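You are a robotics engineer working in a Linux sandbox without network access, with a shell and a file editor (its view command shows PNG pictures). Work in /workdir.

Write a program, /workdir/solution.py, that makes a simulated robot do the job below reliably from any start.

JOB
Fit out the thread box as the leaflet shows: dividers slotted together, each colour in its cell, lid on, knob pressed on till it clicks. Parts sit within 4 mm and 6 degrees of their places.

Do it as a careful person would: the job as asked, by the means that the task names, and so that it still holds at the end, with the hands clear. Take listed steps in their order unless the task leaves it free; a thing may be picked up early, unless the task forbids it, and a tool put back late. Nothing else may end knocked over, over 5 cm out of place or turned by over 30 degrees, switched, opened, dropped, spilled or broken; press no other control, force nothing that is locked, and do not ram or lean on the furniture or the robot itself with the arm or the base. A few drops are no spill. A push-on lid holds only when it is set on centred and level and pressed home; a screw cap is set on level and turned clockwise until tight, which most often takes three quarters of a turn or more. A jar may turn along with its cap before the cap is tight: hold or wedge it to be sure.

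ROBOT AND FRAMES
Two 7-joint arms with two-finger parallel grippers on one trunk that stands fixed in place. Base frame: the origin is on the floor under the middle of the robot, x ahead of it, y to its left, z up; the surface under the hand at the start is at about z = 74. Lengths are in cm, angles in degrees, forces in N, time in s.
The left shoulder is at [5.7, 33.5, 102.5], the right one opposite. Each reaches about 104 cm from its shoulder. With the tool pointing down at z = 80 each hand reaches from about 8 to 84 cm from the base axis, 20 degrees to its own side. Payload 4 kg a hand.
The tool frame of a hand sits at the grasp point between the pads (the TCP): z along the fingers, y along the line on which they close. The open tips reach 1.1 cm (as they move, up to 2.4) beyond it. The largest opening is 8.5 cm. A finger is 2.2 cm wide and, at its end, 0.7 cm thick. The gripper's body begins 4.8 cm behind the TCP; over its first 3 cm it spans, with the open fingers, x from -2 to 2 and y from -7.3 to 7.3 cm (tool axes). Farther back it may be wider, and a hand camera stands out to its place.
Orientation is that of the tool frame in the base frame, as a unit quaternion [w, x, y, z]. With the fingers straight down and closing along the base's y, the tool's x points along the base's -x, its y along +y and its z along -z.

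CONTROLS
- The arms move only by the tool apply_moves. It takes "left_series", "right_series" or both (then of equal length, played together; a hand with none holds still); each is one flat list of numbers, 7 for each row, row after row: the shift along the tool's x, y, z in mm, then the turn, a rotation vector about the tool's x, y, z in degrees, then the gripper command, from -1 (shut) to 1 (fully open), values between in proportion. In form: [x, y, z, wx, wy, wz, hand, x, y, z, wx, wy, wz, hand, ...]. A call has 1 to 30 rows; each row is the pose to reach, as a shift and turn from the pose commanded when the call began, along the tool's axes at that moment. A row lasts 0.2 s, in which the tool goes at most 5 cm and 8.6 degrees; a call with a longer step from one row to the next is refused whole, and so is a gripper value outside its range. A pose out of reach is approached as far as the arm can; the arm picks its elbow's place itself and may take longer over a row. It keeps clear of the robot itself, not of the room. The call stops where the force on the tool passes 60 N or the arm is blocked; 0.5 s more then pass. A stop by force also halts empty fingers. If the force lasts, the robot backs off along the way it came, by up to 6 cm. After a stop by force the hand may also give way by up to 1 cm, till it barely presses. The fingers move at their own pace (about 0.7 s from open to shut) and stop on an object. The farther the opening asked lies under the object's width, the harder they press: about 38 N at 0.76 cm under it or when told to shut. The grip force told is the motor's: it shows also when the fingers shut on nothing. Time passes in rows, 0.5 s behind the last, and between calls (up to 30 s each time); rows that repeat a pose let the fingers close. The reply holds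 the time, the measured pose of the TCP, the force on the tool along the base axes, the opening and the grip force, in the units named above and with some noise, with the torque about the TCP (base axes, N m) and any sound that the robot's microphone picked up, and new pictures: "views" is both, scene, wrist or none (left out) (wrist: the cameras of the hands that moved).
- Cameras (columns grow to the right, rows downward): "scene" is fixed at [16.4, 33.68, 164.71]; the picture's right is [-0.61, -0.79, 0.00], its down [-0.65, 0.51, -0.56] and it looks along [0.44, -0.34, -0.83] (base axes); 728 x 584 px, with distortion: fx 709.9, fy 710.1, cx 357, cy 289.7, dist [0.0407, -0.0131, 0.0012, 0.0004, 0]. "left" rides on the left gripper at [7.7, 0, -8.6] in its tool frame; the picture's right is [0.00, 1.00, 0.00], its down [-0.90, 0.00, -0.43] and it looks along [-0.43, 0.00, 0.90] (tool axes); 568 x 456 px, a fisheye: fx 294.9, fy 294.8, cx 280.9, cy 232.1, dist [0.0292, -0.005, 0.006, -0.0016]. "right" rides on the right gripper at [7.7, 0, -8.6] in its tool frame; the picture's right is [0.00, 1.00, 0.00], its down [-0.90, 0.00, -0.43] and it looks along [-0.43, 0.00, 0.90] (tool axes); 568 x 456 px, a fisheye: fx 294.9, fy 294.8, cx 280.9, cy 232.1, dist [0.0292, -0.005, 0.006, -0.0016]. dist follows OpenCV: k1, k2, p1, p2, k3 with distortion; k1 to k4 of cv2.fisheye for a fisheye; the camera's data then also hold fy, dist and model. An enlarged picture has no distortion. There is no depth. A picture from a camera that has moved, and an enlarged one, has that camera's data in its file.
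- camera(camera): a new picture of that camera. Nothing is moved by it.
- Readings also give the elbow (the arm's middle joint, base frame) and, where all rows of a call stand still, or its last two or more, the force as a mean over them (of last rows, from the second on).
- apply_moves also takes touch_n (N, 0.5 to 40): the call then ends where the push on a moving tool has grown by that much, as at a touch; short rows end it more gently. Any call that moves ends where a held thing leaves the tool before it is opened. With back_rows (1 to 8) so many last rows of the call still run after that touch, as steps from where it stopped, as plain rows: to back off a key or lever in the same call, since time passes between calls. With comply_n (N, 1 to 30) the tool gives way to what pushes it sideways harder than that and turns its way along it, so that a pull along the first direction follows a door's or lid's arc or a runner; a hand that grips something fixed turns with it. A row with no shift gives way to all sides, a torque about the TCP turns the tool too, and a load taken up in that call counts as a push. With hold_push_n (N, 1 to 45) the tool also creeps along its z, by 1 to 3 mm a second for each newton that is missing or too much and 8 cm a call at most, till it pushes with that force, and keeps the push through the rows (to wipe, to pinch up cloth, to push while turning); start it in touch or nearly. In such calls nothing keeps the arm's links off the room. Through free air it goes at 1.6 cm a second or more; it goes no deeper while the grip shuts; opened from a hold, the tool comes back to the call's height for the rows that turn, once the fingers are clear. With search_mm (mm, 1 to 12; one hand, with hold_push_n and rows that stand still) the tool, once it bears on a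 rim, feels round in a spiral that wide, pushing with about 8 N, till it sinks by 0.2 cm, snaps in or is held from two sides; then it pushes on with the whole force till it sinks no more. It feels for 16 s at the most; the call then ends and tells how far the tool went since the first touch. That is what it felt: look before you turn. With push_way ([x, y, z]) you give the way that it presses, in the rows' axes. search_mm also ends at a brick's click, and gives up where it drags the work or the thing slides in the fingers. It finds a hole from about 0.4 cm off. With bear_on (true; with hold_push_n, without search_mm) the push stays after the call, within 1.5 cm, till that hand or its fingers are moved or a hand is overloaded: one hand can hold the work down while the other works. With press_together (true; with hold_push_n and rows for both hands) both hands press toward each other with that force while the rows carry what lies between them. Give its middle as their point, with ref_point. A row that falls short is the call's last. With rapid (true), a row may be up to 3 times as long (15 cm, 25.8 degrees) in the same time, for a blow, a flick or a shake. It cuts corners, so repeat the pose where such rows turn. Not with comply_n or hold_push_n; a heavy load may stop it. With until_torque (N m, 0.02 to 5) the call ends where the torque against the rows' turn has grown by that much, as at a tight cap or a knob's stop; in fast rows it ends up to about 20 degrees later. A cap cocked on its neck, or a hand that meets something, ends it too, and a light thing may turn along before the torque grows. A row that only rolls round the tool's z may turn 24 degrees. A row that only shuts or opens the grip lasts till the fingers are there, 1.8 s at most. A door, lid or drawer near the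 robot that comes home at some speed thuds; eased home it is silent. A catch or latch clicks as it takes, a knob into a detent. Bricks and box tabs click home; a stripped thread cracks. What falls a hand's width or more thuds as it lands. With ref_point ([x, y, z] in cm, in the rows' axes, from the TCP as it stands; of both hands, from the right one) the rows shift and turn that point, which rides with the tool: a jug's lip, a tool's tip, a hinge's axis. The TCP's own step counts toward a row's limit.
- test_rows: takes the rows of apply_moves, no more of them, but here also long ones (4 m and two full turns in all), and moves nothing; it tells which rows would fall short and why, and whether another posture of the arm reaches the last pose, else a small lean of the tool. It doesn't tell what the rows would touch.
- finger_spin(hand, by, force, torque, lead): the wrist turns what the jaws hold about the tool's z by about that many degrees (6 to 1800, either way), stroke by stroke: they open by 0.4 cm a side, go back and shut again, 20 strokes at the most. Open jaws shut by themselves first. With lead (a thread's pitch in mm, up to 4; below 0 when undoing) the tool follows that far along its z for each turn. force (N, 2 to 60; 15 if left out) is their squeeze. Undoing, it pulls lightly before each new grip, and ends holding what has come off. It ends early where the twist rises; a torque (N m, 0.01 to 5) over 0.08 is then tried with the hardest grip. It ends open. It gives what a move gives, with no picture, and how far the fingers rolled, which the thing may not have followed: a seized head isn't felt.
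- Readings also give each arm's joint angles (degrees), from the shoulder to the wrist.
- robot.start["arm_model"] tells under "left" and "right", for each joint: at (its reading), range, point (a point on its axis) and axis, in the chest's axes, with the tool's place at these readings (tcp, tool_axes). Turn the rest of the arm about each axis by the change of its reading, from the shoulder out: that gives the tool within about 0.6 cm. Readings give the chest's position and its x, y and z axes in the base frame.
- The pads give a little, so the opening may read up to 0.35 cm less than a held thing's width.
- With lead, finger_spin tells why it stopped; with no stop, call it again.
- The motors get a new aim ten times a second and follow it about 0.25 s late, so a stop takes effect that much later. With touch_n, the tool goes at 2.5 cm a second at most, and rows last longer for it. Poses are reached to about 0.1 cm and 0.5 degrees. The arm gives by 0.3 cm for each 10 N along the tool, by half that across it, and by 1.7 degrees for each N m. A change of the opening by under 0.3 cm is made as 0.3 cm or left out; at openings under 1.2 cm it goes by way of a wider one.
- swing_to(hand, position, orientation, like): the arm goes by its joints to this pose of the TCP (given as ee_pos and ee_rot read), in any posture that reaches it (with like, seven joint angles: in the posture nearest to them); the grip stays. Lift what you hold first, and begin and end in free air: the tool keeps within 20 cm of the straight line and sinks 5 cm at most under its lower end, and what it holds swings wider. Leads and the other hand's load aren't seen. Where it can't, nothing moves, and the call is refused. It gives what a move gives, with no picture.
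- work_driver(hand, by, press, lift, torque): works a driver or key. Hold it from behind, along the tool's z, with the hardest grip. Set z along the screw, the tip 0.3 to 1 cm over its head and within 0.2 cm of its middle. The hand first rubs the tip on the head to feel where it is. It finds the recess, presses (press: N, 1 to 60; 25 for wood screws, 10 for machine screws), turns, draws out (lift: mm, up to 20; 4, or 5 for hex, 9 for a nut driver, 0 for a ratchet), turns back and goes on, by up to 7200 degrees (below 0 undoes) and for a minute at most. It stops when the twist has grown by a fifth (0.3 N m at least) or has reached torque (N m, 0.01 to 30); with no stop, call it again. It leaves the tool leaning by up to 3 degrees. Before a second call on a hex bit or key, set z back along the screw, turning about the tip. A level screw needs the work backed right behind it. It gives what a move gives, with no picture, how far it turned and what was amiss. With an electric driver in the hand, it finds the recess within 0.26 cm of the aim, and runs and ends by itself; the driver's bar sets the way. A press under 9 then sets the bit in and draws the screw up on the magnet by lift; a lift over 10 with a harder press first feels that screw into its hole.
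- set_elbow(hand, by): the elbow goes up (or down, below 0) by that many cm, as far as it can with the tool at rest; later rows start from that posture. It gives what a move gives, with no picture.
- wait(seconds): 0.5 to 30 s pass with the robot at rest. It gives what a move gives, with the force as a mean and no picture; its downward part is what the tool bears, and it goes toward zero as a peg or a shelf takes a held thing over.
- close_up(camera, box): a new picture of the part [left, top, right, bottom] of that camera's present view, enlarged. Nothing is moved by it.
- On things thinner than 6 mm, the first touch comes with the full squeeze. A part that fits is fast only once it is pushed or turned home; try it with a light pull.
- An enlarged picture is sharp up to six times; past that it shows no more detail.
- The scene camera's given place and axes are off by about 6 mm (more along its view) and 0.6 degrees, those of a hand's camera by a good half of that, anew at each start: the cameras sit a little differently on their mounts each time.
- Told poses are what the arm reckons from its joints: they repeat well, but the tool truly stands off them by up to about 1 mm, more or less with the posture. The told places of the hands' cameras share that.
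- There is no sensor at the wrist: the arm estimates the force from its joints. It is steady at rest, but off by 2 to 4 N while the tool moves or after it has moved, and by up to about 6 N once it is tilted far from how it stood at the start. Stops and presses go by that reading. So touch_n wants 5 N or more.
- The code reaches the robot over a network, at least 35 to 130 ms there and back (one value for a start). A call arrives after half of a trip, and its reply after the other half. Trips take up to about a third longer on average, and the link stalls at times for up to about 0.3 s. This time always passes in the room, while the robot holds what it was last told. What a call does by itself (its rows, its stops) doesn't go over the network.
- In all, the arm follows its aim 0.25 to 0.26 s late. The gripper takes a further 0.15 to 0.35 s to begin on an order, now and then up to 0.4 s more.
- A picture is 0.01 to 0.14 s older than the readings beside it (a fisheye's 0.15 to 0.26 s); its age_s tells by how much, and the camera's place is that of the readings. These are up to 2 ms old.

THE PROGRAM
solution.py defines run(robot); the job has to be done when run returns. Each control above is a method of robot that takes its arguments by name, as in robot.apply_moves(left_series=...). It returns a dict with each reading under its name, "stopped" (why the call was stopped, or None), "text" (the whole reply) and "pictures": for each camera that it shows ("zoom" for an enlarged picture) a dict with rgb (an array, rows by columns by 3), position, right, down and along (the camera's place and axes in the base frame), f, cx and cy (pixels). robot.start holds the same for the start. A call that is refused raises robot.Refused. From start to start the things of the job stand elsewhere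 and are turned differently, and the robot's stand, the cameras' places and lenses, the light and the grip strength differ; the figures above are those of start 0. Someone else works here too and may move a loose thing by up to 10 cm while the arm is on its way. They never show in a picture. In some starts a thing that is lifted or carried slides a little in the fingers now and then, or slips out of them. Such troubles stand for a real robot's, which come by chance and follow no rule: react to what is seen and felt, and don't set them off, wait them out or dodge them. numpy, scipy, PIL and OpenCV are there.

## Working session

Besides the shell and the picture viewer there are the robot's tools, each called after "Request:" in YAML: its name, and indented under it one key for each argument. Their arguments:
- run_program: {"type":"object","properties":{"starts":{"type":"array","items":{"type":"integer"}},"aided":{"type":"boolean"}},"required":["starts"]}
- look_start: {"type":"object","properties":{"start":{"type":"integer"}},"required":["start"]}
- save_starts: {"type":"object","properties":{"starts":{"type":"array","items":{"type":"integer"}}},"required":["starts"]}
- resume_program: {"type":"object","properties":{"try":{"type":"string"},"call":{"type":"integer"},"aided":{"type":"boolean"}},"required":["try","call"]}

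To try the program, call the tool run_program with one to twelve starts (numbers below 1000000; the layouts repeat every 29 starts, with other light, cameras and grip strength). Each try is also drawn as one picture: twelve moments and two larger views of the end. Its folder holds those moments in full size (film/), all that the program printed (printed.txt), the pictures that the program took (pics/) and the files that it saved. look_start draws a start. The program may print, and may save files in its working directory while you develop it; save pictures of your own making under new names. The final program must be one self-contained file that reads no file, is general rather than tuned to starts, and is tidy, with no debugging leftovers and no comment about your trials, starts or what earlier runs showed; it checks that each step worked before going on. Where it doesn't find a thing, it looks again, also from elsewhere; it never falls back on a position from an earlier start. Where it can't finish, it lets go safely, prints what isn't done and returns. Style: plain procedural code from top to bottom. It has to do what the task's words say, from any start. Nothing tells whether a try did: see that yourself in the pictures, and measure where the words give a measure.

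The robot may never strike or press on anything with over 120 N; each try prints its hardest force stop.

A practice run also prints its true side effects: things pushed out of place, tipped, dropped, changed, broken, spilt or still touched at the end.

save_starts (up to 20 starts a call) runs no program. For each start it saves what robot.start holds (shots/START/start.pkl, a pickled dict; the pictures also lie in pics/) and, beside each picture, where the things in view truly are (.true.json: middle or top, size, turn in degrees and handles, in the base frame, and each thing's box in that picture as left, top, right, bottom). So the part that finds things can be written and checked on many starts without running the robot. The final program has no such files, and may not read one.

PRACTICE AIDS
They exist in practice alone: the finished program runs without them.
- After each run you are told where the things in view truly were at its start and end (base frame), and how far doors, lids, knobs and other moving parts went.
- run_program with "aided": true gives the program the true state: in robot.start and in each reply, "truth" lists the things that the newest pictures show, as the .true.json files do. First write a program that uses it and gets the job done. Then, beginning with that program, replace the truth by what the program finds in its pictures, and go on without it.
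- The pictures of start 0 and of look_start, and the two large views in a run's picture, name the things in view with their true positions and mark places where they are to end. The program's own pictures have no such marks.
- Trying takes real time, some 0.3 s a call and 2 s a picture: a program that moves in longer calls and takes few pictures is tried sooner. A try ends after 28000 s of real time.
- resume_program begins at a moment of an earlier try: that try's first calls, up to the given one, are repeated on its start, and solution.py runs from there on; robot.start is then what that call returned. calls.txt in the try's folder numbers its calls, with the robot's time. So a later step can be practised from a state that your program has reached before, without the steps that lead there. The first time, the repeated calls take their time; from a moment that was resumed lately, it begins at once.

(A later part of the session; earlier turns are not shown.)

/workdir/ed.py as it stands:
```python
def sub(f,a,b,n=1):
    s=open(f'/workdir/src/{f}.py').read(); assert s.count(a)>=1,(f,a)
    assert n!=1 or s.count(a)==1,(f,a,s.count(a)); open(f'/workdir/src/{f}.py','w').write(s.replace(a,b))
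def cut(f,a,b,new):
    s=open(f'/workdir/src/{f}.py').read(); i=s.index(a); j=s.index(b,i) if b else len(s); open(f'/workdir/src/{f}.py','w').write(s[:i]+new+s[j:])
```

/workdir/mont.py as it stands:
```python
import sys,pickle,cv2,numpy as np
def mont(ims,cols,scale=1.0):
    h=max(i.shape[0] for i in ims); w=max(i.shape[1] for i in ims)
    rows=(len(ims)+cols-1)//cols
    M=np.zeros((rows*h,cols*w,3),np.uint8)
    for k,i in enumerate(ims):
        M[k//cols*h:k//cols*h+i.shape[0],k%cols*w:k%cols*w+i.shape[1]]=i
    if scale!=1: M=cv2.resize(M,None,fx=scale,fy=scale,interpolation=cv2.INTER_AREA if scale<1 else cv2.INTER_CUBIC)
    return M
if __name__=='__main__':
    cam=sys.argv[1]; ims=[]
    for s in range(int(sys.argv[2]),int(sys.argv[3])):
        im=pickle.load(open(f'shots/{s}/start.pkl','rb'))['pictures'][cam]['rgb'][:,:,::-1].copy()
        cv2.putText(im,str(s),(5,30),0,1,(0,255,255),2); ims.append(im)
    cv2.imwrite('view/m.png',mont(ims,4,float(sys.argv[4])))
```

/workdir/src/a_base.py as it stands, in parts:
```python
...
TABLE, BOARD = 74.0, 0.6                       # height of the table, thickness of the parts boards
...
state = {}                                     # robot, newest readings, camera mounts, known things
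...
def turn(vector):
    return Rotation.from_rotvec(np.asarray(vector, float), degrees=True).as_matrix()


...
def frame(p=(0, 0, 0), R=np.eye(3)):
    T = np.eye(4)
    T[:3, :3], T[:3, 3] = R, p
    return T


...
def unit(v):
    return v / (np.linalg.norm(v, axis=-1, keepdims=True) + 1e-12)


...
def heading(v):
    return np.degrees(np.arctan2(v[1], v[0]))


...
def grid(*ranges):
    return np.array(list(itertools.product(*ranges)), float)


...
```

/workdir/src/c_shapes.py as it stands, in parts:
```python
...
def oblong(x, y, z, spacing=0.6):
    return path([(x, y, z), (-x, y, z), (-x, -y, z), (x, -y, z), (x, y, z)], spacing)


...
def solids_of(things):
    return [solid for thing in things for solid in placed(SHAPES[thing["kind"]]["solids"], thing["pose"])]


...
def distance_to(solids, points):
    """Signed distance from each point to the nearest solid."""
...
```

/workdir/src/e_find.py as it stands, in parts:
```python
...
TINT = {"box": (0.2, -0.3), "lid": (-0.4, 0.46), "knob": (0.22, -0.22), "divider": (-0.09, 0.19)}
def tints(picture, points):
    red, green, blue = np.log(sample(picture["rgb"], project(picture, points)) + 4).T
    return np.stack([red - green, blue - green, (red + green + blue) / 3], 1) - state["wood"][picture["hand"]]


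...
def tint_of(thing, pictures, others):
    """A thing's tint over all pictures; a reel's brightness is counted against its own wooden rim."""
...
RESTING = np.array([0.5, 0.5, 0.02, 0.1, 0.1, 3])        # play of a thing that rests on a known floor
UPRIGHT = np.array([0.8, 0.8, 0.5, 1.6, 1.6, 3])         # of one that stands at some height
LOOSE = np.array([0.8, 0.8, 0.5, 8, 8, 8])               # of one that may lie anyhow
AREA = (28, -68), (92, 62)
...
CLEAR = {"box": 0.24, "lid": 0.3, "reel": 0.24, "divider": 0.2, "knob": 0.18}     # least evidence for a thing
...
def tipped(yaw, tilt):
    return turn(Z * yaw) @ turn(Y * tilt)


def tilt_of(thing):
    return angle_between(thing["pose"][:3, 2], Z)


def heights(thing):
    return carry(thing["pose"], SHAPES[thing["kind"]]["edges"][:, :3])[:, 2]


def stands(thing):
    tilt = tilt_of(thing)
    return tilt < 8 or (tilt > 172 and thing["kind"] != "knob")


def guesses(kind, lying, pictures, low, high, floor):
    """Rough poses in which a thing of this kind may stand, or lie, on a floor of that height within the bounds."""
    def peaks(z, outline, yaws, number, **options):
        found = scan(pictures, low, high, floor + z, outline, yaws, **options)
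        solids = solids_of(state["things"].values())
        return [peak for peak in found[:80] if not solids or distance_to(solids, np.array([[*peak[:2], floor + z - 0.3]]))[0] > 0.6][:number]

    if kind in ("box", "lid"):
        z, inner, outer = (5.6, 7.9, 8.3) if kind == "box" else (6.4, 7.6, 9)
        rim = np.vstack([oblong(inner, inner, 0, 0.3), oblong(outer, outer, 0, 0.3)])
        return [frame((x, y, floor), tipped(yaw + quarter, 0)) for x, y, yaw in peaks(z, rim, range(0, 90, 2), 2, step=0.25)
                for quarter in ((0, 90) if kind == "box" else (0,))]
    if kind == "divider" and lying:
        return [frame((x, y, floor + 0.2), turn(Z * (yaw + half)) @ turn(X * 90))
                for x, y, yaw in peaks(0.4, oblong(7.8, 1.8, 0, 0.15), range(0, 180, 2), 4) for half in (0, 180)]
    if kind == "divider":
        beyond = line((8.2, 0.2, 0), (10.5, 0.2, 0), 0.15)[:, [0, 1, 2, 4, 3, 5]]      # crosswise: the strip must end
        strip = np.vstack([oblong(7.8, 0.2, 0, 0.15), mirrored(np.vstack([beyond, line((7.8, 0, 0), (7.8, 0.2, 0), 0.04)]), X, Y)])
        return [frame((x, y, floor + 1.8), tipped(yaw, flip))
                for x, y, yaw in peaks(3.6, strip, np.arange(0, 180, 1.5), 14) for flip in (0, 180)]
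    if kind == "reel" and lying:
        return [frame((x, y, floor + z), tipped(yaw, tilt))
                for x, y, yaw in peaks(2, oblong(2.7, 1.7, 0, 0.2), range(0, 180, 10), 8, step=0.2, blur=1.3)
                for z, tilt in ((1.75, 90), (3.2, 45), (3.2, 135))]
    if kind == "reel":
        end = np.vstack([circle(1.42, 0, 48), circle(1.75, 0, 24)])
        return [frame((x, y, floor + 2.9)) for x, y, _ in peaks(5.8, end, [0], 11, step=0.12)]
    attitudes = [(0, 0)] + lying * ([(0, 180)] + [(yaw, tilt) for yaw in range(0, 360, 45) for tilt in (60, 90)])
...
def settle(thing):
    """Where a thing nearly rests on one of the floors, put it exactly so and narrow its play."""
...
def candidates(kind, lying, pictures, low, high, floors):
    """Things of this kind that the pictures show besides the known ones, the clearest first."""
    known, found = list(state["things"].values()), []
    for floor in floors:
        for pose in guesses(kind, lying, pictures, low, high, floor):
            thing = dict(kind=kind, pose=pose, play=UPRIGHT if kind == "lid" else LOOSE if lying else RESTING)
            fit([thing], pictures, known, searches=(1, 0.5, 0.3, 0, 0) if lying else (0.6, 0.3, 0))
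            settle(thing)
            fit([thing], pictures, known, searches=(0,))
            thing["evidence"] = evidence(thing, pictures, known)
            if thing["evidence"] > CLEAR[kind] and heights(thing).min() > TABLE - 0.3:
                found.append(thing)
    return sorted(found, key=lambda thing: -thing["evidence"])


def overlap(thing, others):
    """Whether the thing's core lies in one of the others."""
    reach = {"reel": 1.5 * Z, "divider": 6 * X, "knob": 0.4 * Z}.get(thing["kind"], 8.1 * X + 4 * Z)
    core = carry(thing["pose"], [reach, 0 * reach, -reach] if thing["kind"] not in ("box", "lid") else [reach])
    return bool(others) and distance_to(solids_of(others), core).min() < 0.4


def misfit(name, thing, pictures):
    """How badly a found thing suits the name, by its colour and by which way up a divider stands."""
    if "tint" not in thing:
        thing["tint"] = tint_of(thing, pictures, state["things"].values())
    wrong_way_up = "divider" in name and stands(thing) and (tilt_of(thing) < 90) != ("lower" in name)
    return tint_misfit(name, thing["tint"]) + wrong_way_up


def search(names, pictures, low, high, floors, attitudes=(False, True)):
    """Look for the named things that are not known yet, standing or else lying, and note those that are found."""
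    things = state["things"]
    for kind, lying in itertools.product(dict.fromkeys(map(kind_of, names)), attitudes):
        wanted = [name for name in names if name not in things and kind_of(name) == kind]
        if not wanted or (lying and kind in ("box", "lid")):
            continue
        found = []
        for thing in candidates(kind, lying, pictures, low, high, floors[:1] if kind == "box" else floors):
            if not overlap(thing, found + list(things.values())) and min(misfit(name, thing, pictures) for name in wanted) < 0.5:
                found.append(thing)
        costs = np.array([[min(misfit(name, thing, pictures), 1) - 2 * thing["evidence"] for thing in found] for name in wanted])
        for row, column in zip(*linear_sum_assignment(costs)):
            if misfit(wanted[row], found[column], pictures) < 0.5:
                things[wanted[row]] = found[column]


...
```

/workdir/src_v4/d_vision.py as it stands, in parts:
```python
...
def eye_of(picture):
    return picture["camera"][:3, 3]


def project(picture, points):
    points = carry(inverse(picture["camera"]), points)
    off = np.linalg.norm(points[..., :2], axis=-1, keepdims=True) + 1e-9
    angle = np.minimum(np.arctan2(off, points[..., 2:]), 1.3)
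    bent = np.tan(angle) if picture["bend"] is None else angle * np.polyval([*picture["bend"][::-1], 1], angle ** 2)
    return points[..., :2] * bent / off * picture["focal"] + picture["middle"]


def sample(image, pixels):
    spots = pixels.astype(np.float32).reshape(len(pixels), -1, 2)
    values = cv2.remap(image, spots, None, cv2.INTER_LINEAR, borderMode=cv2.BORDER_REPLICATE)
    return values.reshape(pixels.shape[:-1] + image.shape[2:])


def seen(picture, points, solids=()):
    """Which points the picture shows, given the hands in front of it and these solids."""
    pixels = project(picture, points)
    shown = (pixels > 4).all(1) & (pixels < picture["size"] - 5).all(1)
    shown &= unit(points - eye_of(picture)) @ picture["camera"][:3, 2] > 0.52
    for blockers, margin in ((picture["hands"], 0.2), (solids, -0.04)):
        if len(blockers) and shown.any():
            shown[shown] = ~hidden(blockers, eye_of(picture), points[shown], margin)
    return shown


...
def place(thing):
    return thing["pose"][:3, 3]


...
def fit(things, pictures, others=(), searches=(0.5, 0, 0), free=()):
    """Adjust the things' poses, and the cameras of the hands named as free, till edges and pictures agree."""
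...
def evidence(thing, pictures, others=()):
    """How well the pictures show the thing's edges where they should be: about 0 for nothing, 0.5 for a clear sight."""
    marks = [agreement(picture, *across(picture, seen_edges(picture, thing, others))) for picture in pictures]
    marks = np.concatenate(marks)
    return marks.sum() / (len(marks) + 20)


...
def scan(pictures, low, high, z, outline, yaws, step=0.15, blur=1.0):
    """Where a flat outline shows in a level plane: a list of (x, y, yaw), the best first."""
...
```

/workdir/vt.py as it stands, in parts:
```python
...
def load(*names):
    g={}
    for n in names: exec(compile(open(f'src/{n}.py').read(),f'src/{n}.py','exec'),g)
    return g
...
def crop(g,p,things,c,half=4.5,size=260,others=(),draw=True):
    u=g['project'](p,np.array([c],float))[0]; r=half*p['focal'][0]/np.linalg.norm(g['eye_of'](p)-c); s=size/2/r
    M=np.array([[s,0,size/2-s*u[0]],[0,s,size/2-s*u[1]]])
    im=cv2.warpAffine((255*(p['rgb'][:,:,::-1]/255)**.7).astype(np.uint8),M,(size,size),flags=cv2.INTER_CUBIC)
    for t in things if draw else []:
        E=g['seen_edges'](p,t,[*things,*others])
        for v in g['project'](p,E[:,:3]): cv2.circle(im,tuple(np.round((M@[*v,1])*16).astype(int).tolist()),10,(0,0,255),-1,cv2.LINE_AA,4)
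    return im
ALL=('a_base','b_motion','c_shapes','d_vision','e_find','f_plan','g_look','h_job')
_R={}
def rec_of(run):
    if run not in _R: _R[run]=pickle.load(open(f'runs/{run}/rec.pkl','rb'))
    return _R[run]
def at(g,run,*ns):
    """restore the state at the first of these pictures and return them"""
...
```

View /workdir/view/m.png

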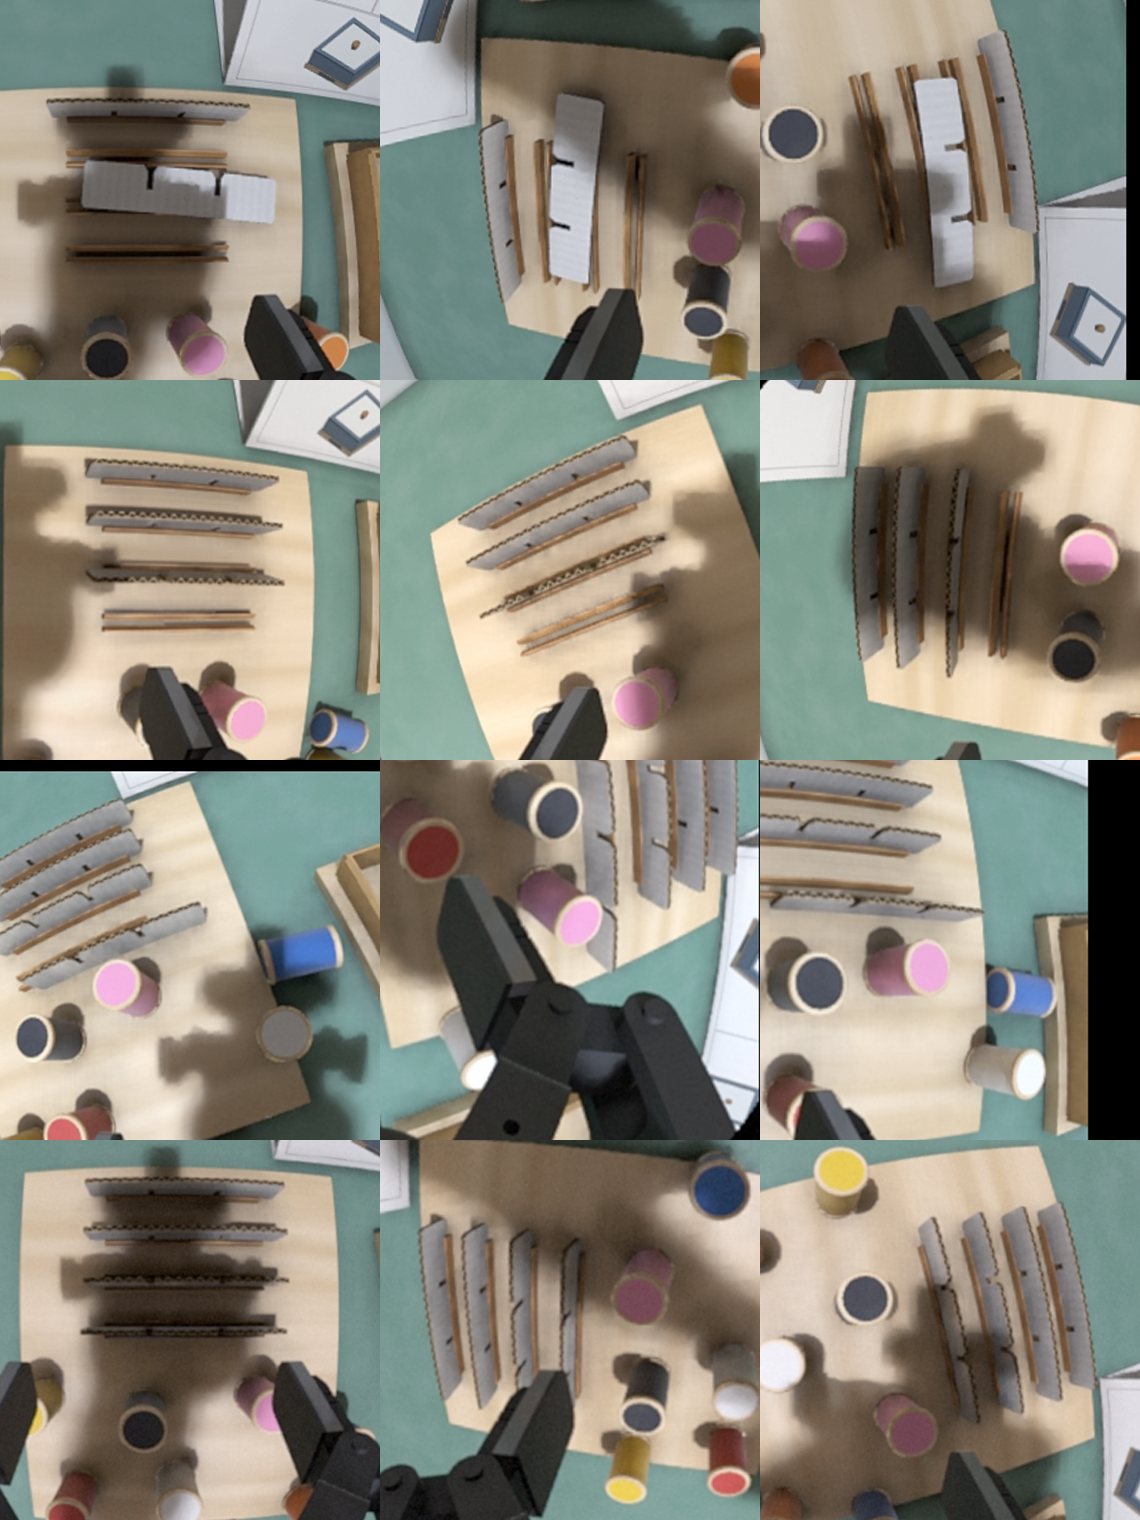

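```bash
cd /workdir && export OMP_NUM_THREADS=1 && cat > e2.py <<'E'
from ed import *
sub('e_find','''    red, green, blue = np.log(sample(picture["rgb"], project(picture, points)) + 4).T
    return np.stack([red - green, blue - green, (red + green + blue) / 3], 1) - state["wood"][picture["hand"]]''',
'''    logs = np.log(sample(picture["rgb"], project(picture, points)) + 4)
    return logs @ [[1, 0, 1 / 3], [-1, -1, 1 / 3], [0, 1, 1 / 3]] - state["wood"][picture["hand"]]''')
sub('e_find','''def guesses(''','''def card_votes(pictures, points):
    """For points in rows: near 1 where all pictures show card that is no known thing, near -1 where they show something else."""
    total, count, known = 0, 0.5, solids_of(state["things"].values())
    for picture in pictures:
        tint, shown = tints(picture, points), in_view(picture, points)
        card = shown & (np.linalg.norm(tint[..., :2] - TINT["divider"], axis=-1) < 0.15)
        shown[card] = seen(picture, points[card], known)
        total, count = total + shown * (2 * card - 1), count + shown
    return total / count


def card_poses(pictures, low, high, floor, step=0.6):
    """Rough poses of a divider that lies or leans anyhow: where a plate of its size, and no larger, looks like card."""
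    xs, ys = (np.arange(a - 10, b + 10, step) for a, b in zip(low, high))
    zs = floor + step * np.arange(-8, 22)
    votes = np.stack([card_votes(pictures, grid(xs, ys, [z]).reshape(len(xs), -1, 3)) if 0 <= z - floor < 9 else np.full((len(xs), len(ys)), -1.0)
                      for z in zs], -1)
    middles = np.argwhere(votes[16:-16, 16:-16, :-8] > 0) + (16, 16, 0)
    plate = grid(np.linspace(-7, 7, 8), [0], (-1.2, 0, 1.2))
    ring = np.vstack([grid(np.linspace(-6, 6, 5), [0], (-2.8, 2.8)), grid((-8.8, 8.8), [0], (-1, 0, 1))])
    turns = [tipped(yaw, slope) @ turn(X * roll) for yaw, slope, roll in grid(range(0, 180, 8), (-16, 0, 16), range(-60, 91, 30))]
    merits = np.zeros((len(turns), len(middles)))
    for (i, R), (spots, weight) in itertools.product(enumerate(turns), ((plate, 1), (ring, -0.7))):
        merits[i] += weight * votes[tuple((middles[:, None] + np.rint(spots @ R.T / step).astype(int)).T)].mean(0)
    best = sorted(((merit.max(), i, merit.argmax()) for i, merit in enumerate(merits) if len(merit)), reverse=True)[:10]
    return [frame((xs[0], ys[0], zs[0]) + step * middles[at], turns[i] @ turn(X * flip)) for _, i, at in best for flip in (0, 180)]


def guesses(''')
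cut('e_find','''        return [frame((x, y, floor + 0.2), turn(Z * (yaw + half))''','''    if kind == "divider":
        beyond''','''        return card_poses(pictures, low, high, floor)
''')
sub('e_find','floors[:1] if kind == "box" else floors','floors[:1] if kind == "box" or (lying and kind == "divider") else floors')
sub('e_find','distance_to(solids_of(others), core).min() < 0.4','distance_to(solids_of(others), core).min() < (0.4 if stands(thing) else 0.1)')
cut('d_vision','def seen(','    for blockers','''def in_view(picture, points):
    pixels = project(picture, points)
    ahead = unit(points - eye_of(picture)) @ picture["camera"][:3, 2] > 0.52
    return ahead & (pixels > 4).all(-1) & (pixels < picture["size"] - 5).all(-1)


def seen(picture, points, solids=()):
    """Which points the picture shows, given the hands in front of it and these solids."""
    shown = in_view(picture, points)
''')
E
python3 e2.py; cat > w4.py <<'E'
from vt import *
import re
g=load(*ALL); globals().update(g); np.set_printoptions(precision=2,suppress=True)
for run,n0 in [('020_start9',93),('020_start23',69)]:
    R=rec_of(run); ns=[r['n'] for r in R['rec'] if r['n']>n0][:12]
    P=at(g,run,*ns); t0=time.time()
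    C=candidates('divider',True,P,*AREA,[74.]); print(run,time.time()-t0)
    for c in C[:8]: print(place(c),round(heading(c['pose'][:3,0])),round(tilt_of(c)),round(c['evidence'],2),round(misfit('first upper divider',c,P),2),overlap(c,list(state['things'].values())))
run='020_start27'; R=rec_of(run); P=at(g,run,*[r['n'] for r in R['rec']][:12]); st=pickle.loads(R['rec'][12]['state']); state.update(st)
for p in P: p['camera']=p['told']@state['mount'][p['hand']]
for c in candidates('reel',True,P,(35,-48),(50,-32),[74.])[:4]: print(place(c),round(tilt_of(c)),round(c['evidence'],2),round(misfit('green',c,P),2),c['tint'])
C=candidates('reel',True,P,*AREA,[74.,74.6]); print([(place(c).round(),round(c['evidence'],2)) for c in C])
cv2.imwrite('view/m.png',np.hstack([crop(g,p,[],np.array([42.4,-40.1,75.7]),9,300,draw=False) for p in P[6:] if in_view(p,np.array([[42.4,-40.1,75.7]]))[0]]))
E
python3 w4.py
```

```text
020_start9 18.81603693962097
[69.84 30.52 76.15] 85 90 0.55 0.24 False
[69.84 30.52 76.15] 85 90 0.55 0.24 False
[69.84 30.52 76.15] 85 90 0.55 0.24 False
[69.84 30.52 76.16] 85 90 0.55 0.24 False
[69.84 30.52 76.15] 85 90 0.55 0.24 False
[69.84 30.52 76.15] 85 90 0.55 0.24 False
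[69.83 30.52 76.17] 86 90 0.55 0.24 False
[69.95 30.54 75.66] 86 71 0.44 0.21 False
020_start23 13.160265445709229
[76.43 23.24 76.41] 90 180 0.39 0.04 True
[76.35 23.24 76.  ] 90 5 0.36 1.29 True
[88.1  15.42 75.35] 7 104 0.28 0.14 False
[88.16 14.52 74.53] 1 92 0.28 0.13 False
[88.24 14.53 74.44] 1 84 0.21 0.13 False
[88.1  15.43 75.19] 7 75 0.21 0.13 False
[ 88.13 -24.78  76.21] 176 102 0.21 0.1 False
[(array([ 49., -62.,  78.]), np.float64(0.27)), (array([ 49., -62.,  77.]), np.float64(0.27))]
```

View /workdir/view/m.png

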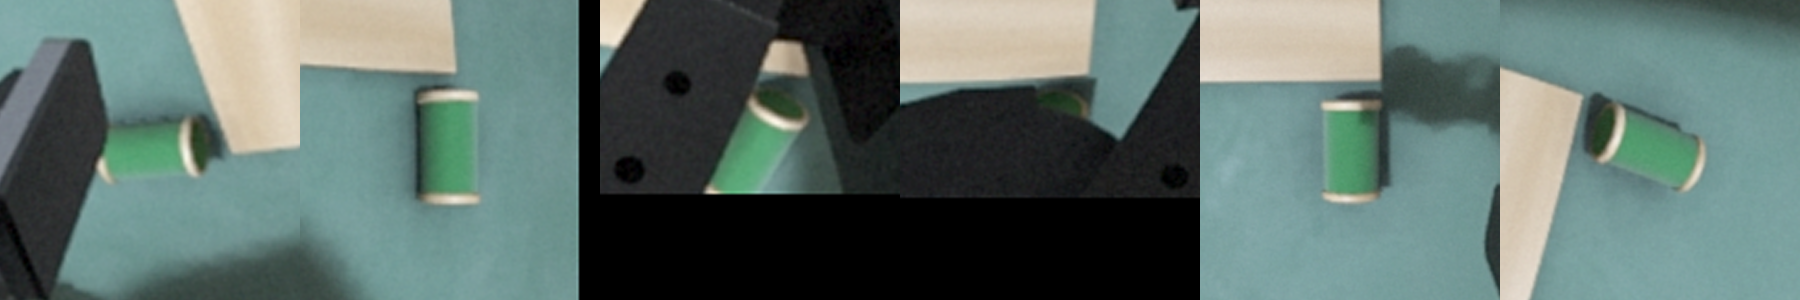

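```bash
cd /workdir && export OMP_NUM_THREADS=1 && cat > e2.py <<'E'
from ed import *
cut('e_find','def card_votes','def guesses(','''def card_votes(pictures, points):
    """For rows of points: near 1 where all pictures show card that is no known thing, near -1 where they show something else."""
    total, count = 0, 0.5
    known = [(pose, half + 0.25, is_drum) for pose, half, is_drum in solids_of(state["things"].values())]
    for picture in pictures:
        tint, shown = tints(picture, points), in_view(picture, points)
        card = shown & (np.linalg.norm(tint[..., :2] - TINT["divider"], axis=-1) < 0.15)
        shown[card] = seen(picture, points[card], known)
        total, count = total + shown * (2 * card - 1), count + shown
    return total / count


def card_poses(pictures, low, high, step=0.6):
    """Rough poses of a divider that lies or leans anyhow: where a plate of its size, and no larger, looks like card."""
    xs, ys = (np.arange(a - 10, b + 10, step) for a, b in zip(low, high))
    votes = np.full((len(xs), len(ys), 30), -1.0)
    for level in range(14):
        votes[..., 8 + level] = card_votes(pictures, grid(xs, ys, [TABLE + step * level]).reshape(len(xs), -1, 3))
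    middles, poses = np.argwhere(votes[16:-16, 16:-16] > 0) + (16, 16, 0), []
    plate = grid(np.linspace(-7, 7, 8), [0], (-1.2, 0, 1.2))
    ring = np.vstack([grid(np.linspace(-6, 6, 5), [0], (-2.8, 2.8)), grid((-8.8, 8.8), [0], (-1, 0, 1))])
    turns = [tipped(yaw, slope) @ turn(X * roll) for yaw, slope, roll in grid(range(0, 180, 8), (-16, 0, 16), range(-60, 91, 30))]
    merits = np.zeros((len(turns), len(middles)), np.float32)
    for (i, R), (spots, weight) in itertools.product(enumerate(turns), ((plate, 1), (ring, -0.7))):
        merits[i] += weight * votes[tuple((middles[:, None] + np.rint(spots @ R.T / step).astype(int)).T)].mean(0)
    for _ in range(3 if len(middles) else 0):
        near = np.linalg.norm(middles - middles[merits.max(0).argmax()], axis=1) * step < 6
        for i in np.argsort(-merits[:, near].max(1))[:5]:
            middle = (xs[0], ys[0], TABLE - 8 * step) + step * middles[near][merits[i, near].argmax()]
            poses += [frame(middle, turns[i] @ turn(X * flip)) for flip in (0, 180)]
        merits[:, near] = -9
    return poses


''')
cut('e_find','''    if kind == "divider" and lying:''','''    if kind == "divider":
        beyond''','')
sub('e_find','''        return [frame((x, y, floor + 1.8), tipped(yaw, flip))
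                for x, y, yaw in peaks(3.6, strip, np.arange(0, 180, 1.5), 14) for flip in (0, 180)]''',
'''        return [frame((x, y, floor + 3.6), turn(Z * yaw) @ turn(X * lean)) @ frame(-1.8 * Z, turn(Y * flip))
                for x, y, yaw in peaks(3.6, strip, np.arange(0, 180, 1.5), 6 if lying else 14)
                for flip in (0, 180) for lean in ((-18, 18) if lying else (0,))]''')
sub('e_find','floors[:1] if kind == "box" or (lying and kind == "divider") else floors','floors[:1] if kind == "box" else floors')
cut('e_find','''    for floor in floors:
        for pose in guesses(''','''    return sorted(found, key''','''    poses = [pose for floor in floors for pose in guesses(kind, lying, pictures, low, high, floor)]
    for pose in poses + (card_poses(pictures, low, high) if kind == "divider" and lying else []):
        thing = dict(kind=kind, pose=pose, play=UPRIGHT if kind == "lid" else LOOSE if lying else RESTING)
        fit([thing], pictures, known, searches=(1, 0.5, 0.3, 0, 0) if lying else (0.6, 0.3, 0))
        settle(thing)
        fit([thing], pictures, known, searches=(0,))
        thing["evidence"] = evidence(thing, pictures, known)
        if thing["evidence"] > CLEAR[kind] + 0.08 * (kind == "divider" and lying) and heights(thing).min() > TABLE - 0.3:
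            found.append(thing)
''')
E
python3 e2.py; cat > w4.py <<'E'
from vt import *
import re
g=load(*ALL); globals().update(g); np.set_printoptions(precision=2,suppress=True)
for run,n0 in [('020_start9',93),('020_start23',69)]:
    R=rec_of(run); ns=[r['n'] for r in R['rec'] if r['n']>n0][:12]
    P=at(g,run,*ns); t0=time.time()
    C=candidates('divider',True,P,*AREA,[74.,74.6]); print(run,time.time()-t0)
    for c in C[:5]: print(place(c),round(heading(c['pose'][:3,0])),round(tilt_of(c)),round(c['evidence'],2),round(misfit('second lower divider',c,P),2),overlap(c,list(state['things'].values())))
run='020_start27'; R=rec_of(run); P=at(g,run,*[r['n'] for r in R['rec']][:12]); st=pickle.loads(R['rec'][12]['state']); state.update(st)
for p in P: p['camera']=p['told']@state['mount'][p['hand']]
for pose in guesses('reel',True,P,(35,-48),(50,-32),74.)[:6]:
    t=dict(kind='reel',pose=pose,play=LOOSE); fit([t],P,searches=(1,.5,.3,0,0)); print(pose[:3,3],place(t),round(tilt_of(t)),round(evidence(t,P),2),heights(t).min())
print(np.array(scan(P,*AREA,76,oblong(2.7, 1.7, 0, 0.2), range(0, 180, 10),step=.2,blur=1.3)[:14]).round().tolist())
t=dict(kind='reel',pose=frame((42.4,-40.1,75.75),tipped(0,90)),play=LOOSE); fit([t],P); print(place(t),evidence(t,P),tint_of(t,P,[]))
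E
python3 w4.py
```

```text
020_start9 31.250243425369263
[69.84 30.52 76.15] 85 90 0.55 0.24 False
[69.84 30.52 76.15] 85 90 0.55 0.24 False
[69.84 30.52 76.15] 85 90 0.55 0.24 False
[69.84 30.52 76.15] 85 90 0.55 0.24 False
[69.95 30.54 75.66] 86 71 0.44 0.21 False
020_start23 27.90473747253418
[72.65 23.24 76.41] 90 180 0.36 1.05 True
[69.99 -7.59 77.5 ] -91 174 0.34 1.26 True
[76.21 23.18 76.4 ] 88 172 0.31 0.05 True
[ 67.21 -16.    76.02] -179 157 0.31 1.15 True
[76.61 -7.6  75.94] -89 166 0.3 37.98 True
[ 42.4  -40.2   75.75] [ 42.44 -40.29  75.05] 91 0.33 73.26383706633206
[ 42.4 -40.2  77.2] [ 42.37 -40.45  76.66] 46 0.07 73.46597757824333
[ 42.4 -40.2  77.2] [ 42.78 -40.33  76.49] 128 0.1 73.39436257086639
[ 48.6  -39.    75.75] [ 48.32 -39.05  74.28] 89 0.15 72.48087059411534
[ 48.6 -39.   77.2] [ 48.15 -38.9   75.66] 44 0.12 72.44623930791995
[ 48.6 -39.   77.2] [ 48.26 -38.97  74.94] 107 0.12 72.47326469697781
[[42.0, 31.0, 0.0], [42.0, -40.0, 0.0], [57.0, -6.0, 0.0], [60.0, -6.0, 0.0], [66.0, -5.0, 0.0], [83.0, -11.0, 90.0], [62.0, -6.0, 0.0], [50.0, -62.0, 90.0], [83.0, 10.0, 70.0], [66.0, 33.0, 80.0], [75.0, -29.0, 90.0], [57.0, 7.0, 0.0], [66.0, 23.0, 100.0], [76.0, 39.0, 90.0]]
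[ 42.43 -40.22  75.17] 0.3141804097274875 [-0.93 -0.34 -0.78]
```

```bash
cd /workdir; ls; wc -l src/*.py; cat mk.sh; cat ed.py
```

```text
__pycache__
cal.pkl
cal_116.pkl
cal_122.pkl
dv.py
e1.py
e2.py
ed.py
leaf.py
lib0.py
lv.py
m0.pkl
m1.py
m2.py
m3.py
m4.py
m5.py
m6.py
mk.sh
mont.py
mv.py
ortho.py
p1.py
pics
runs
s1.txt
s2.txt
shots
sim.py
solution.py
src
src_old
src_v2
src_v3
src_v4
start0
tab.py
tr.sh
v1.py
v10.py
v2.py
v3.py
v4.py
v5.py
v6.py
v7.py
v8.py
v9.py
view
vt.py
w1.py
w2.py
w3.py
w4.py
w5.py
w6.py
   94 src/a_base.py
  171 src/b_motion.py
  181 src/c_shapes.py
  197 src/d_vision.py
   76 src/dev_log.py
  271 src/e_find.py
  177 src/f_plan.py
  246 src/g_look.py
  263 src/h_job.py
   46 src/t_geom.py
   42 src/t_mech.py
   28 src/t_mech2.py
   23 src/t_mech3.py
   17 src/t_survey.py
 1832 total
#!/bin/bash
cd /workdir; cat src/a_base.py src/b_motion.py src/c_shapes.py src/d_vision.py src/e_find.py src/f_plan.py src/g_look.py src/h_job.py > solution.py
[ "$1" = final ] || cat src/dev_log.py >> solution.py
python3 -m pyflakes solution.py 2>/dev/null | grep -v redefinition; python3 -m py_compile solution.py; wc -l solution.py
def sub(f,a,b,n=1):
    s=open(f'/workdir/src/{f}.py').read(); assert s.count(a)>=1,(f,a)
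    assert n!=1 or s.count(a)==1,(f,a,s.count(a)); open(f'/workdir/src/{f}.py','w').write(s.replace(a,b))
def cut(f,a,b,new):
    s=open(f'/workdir/src/{f}.py').read(); i=s.index(a); j=s.index(b,i) if b else len(s); open(f'/workdir/src/{f}.py','w').write(s[:i]+new+s[j:])
```

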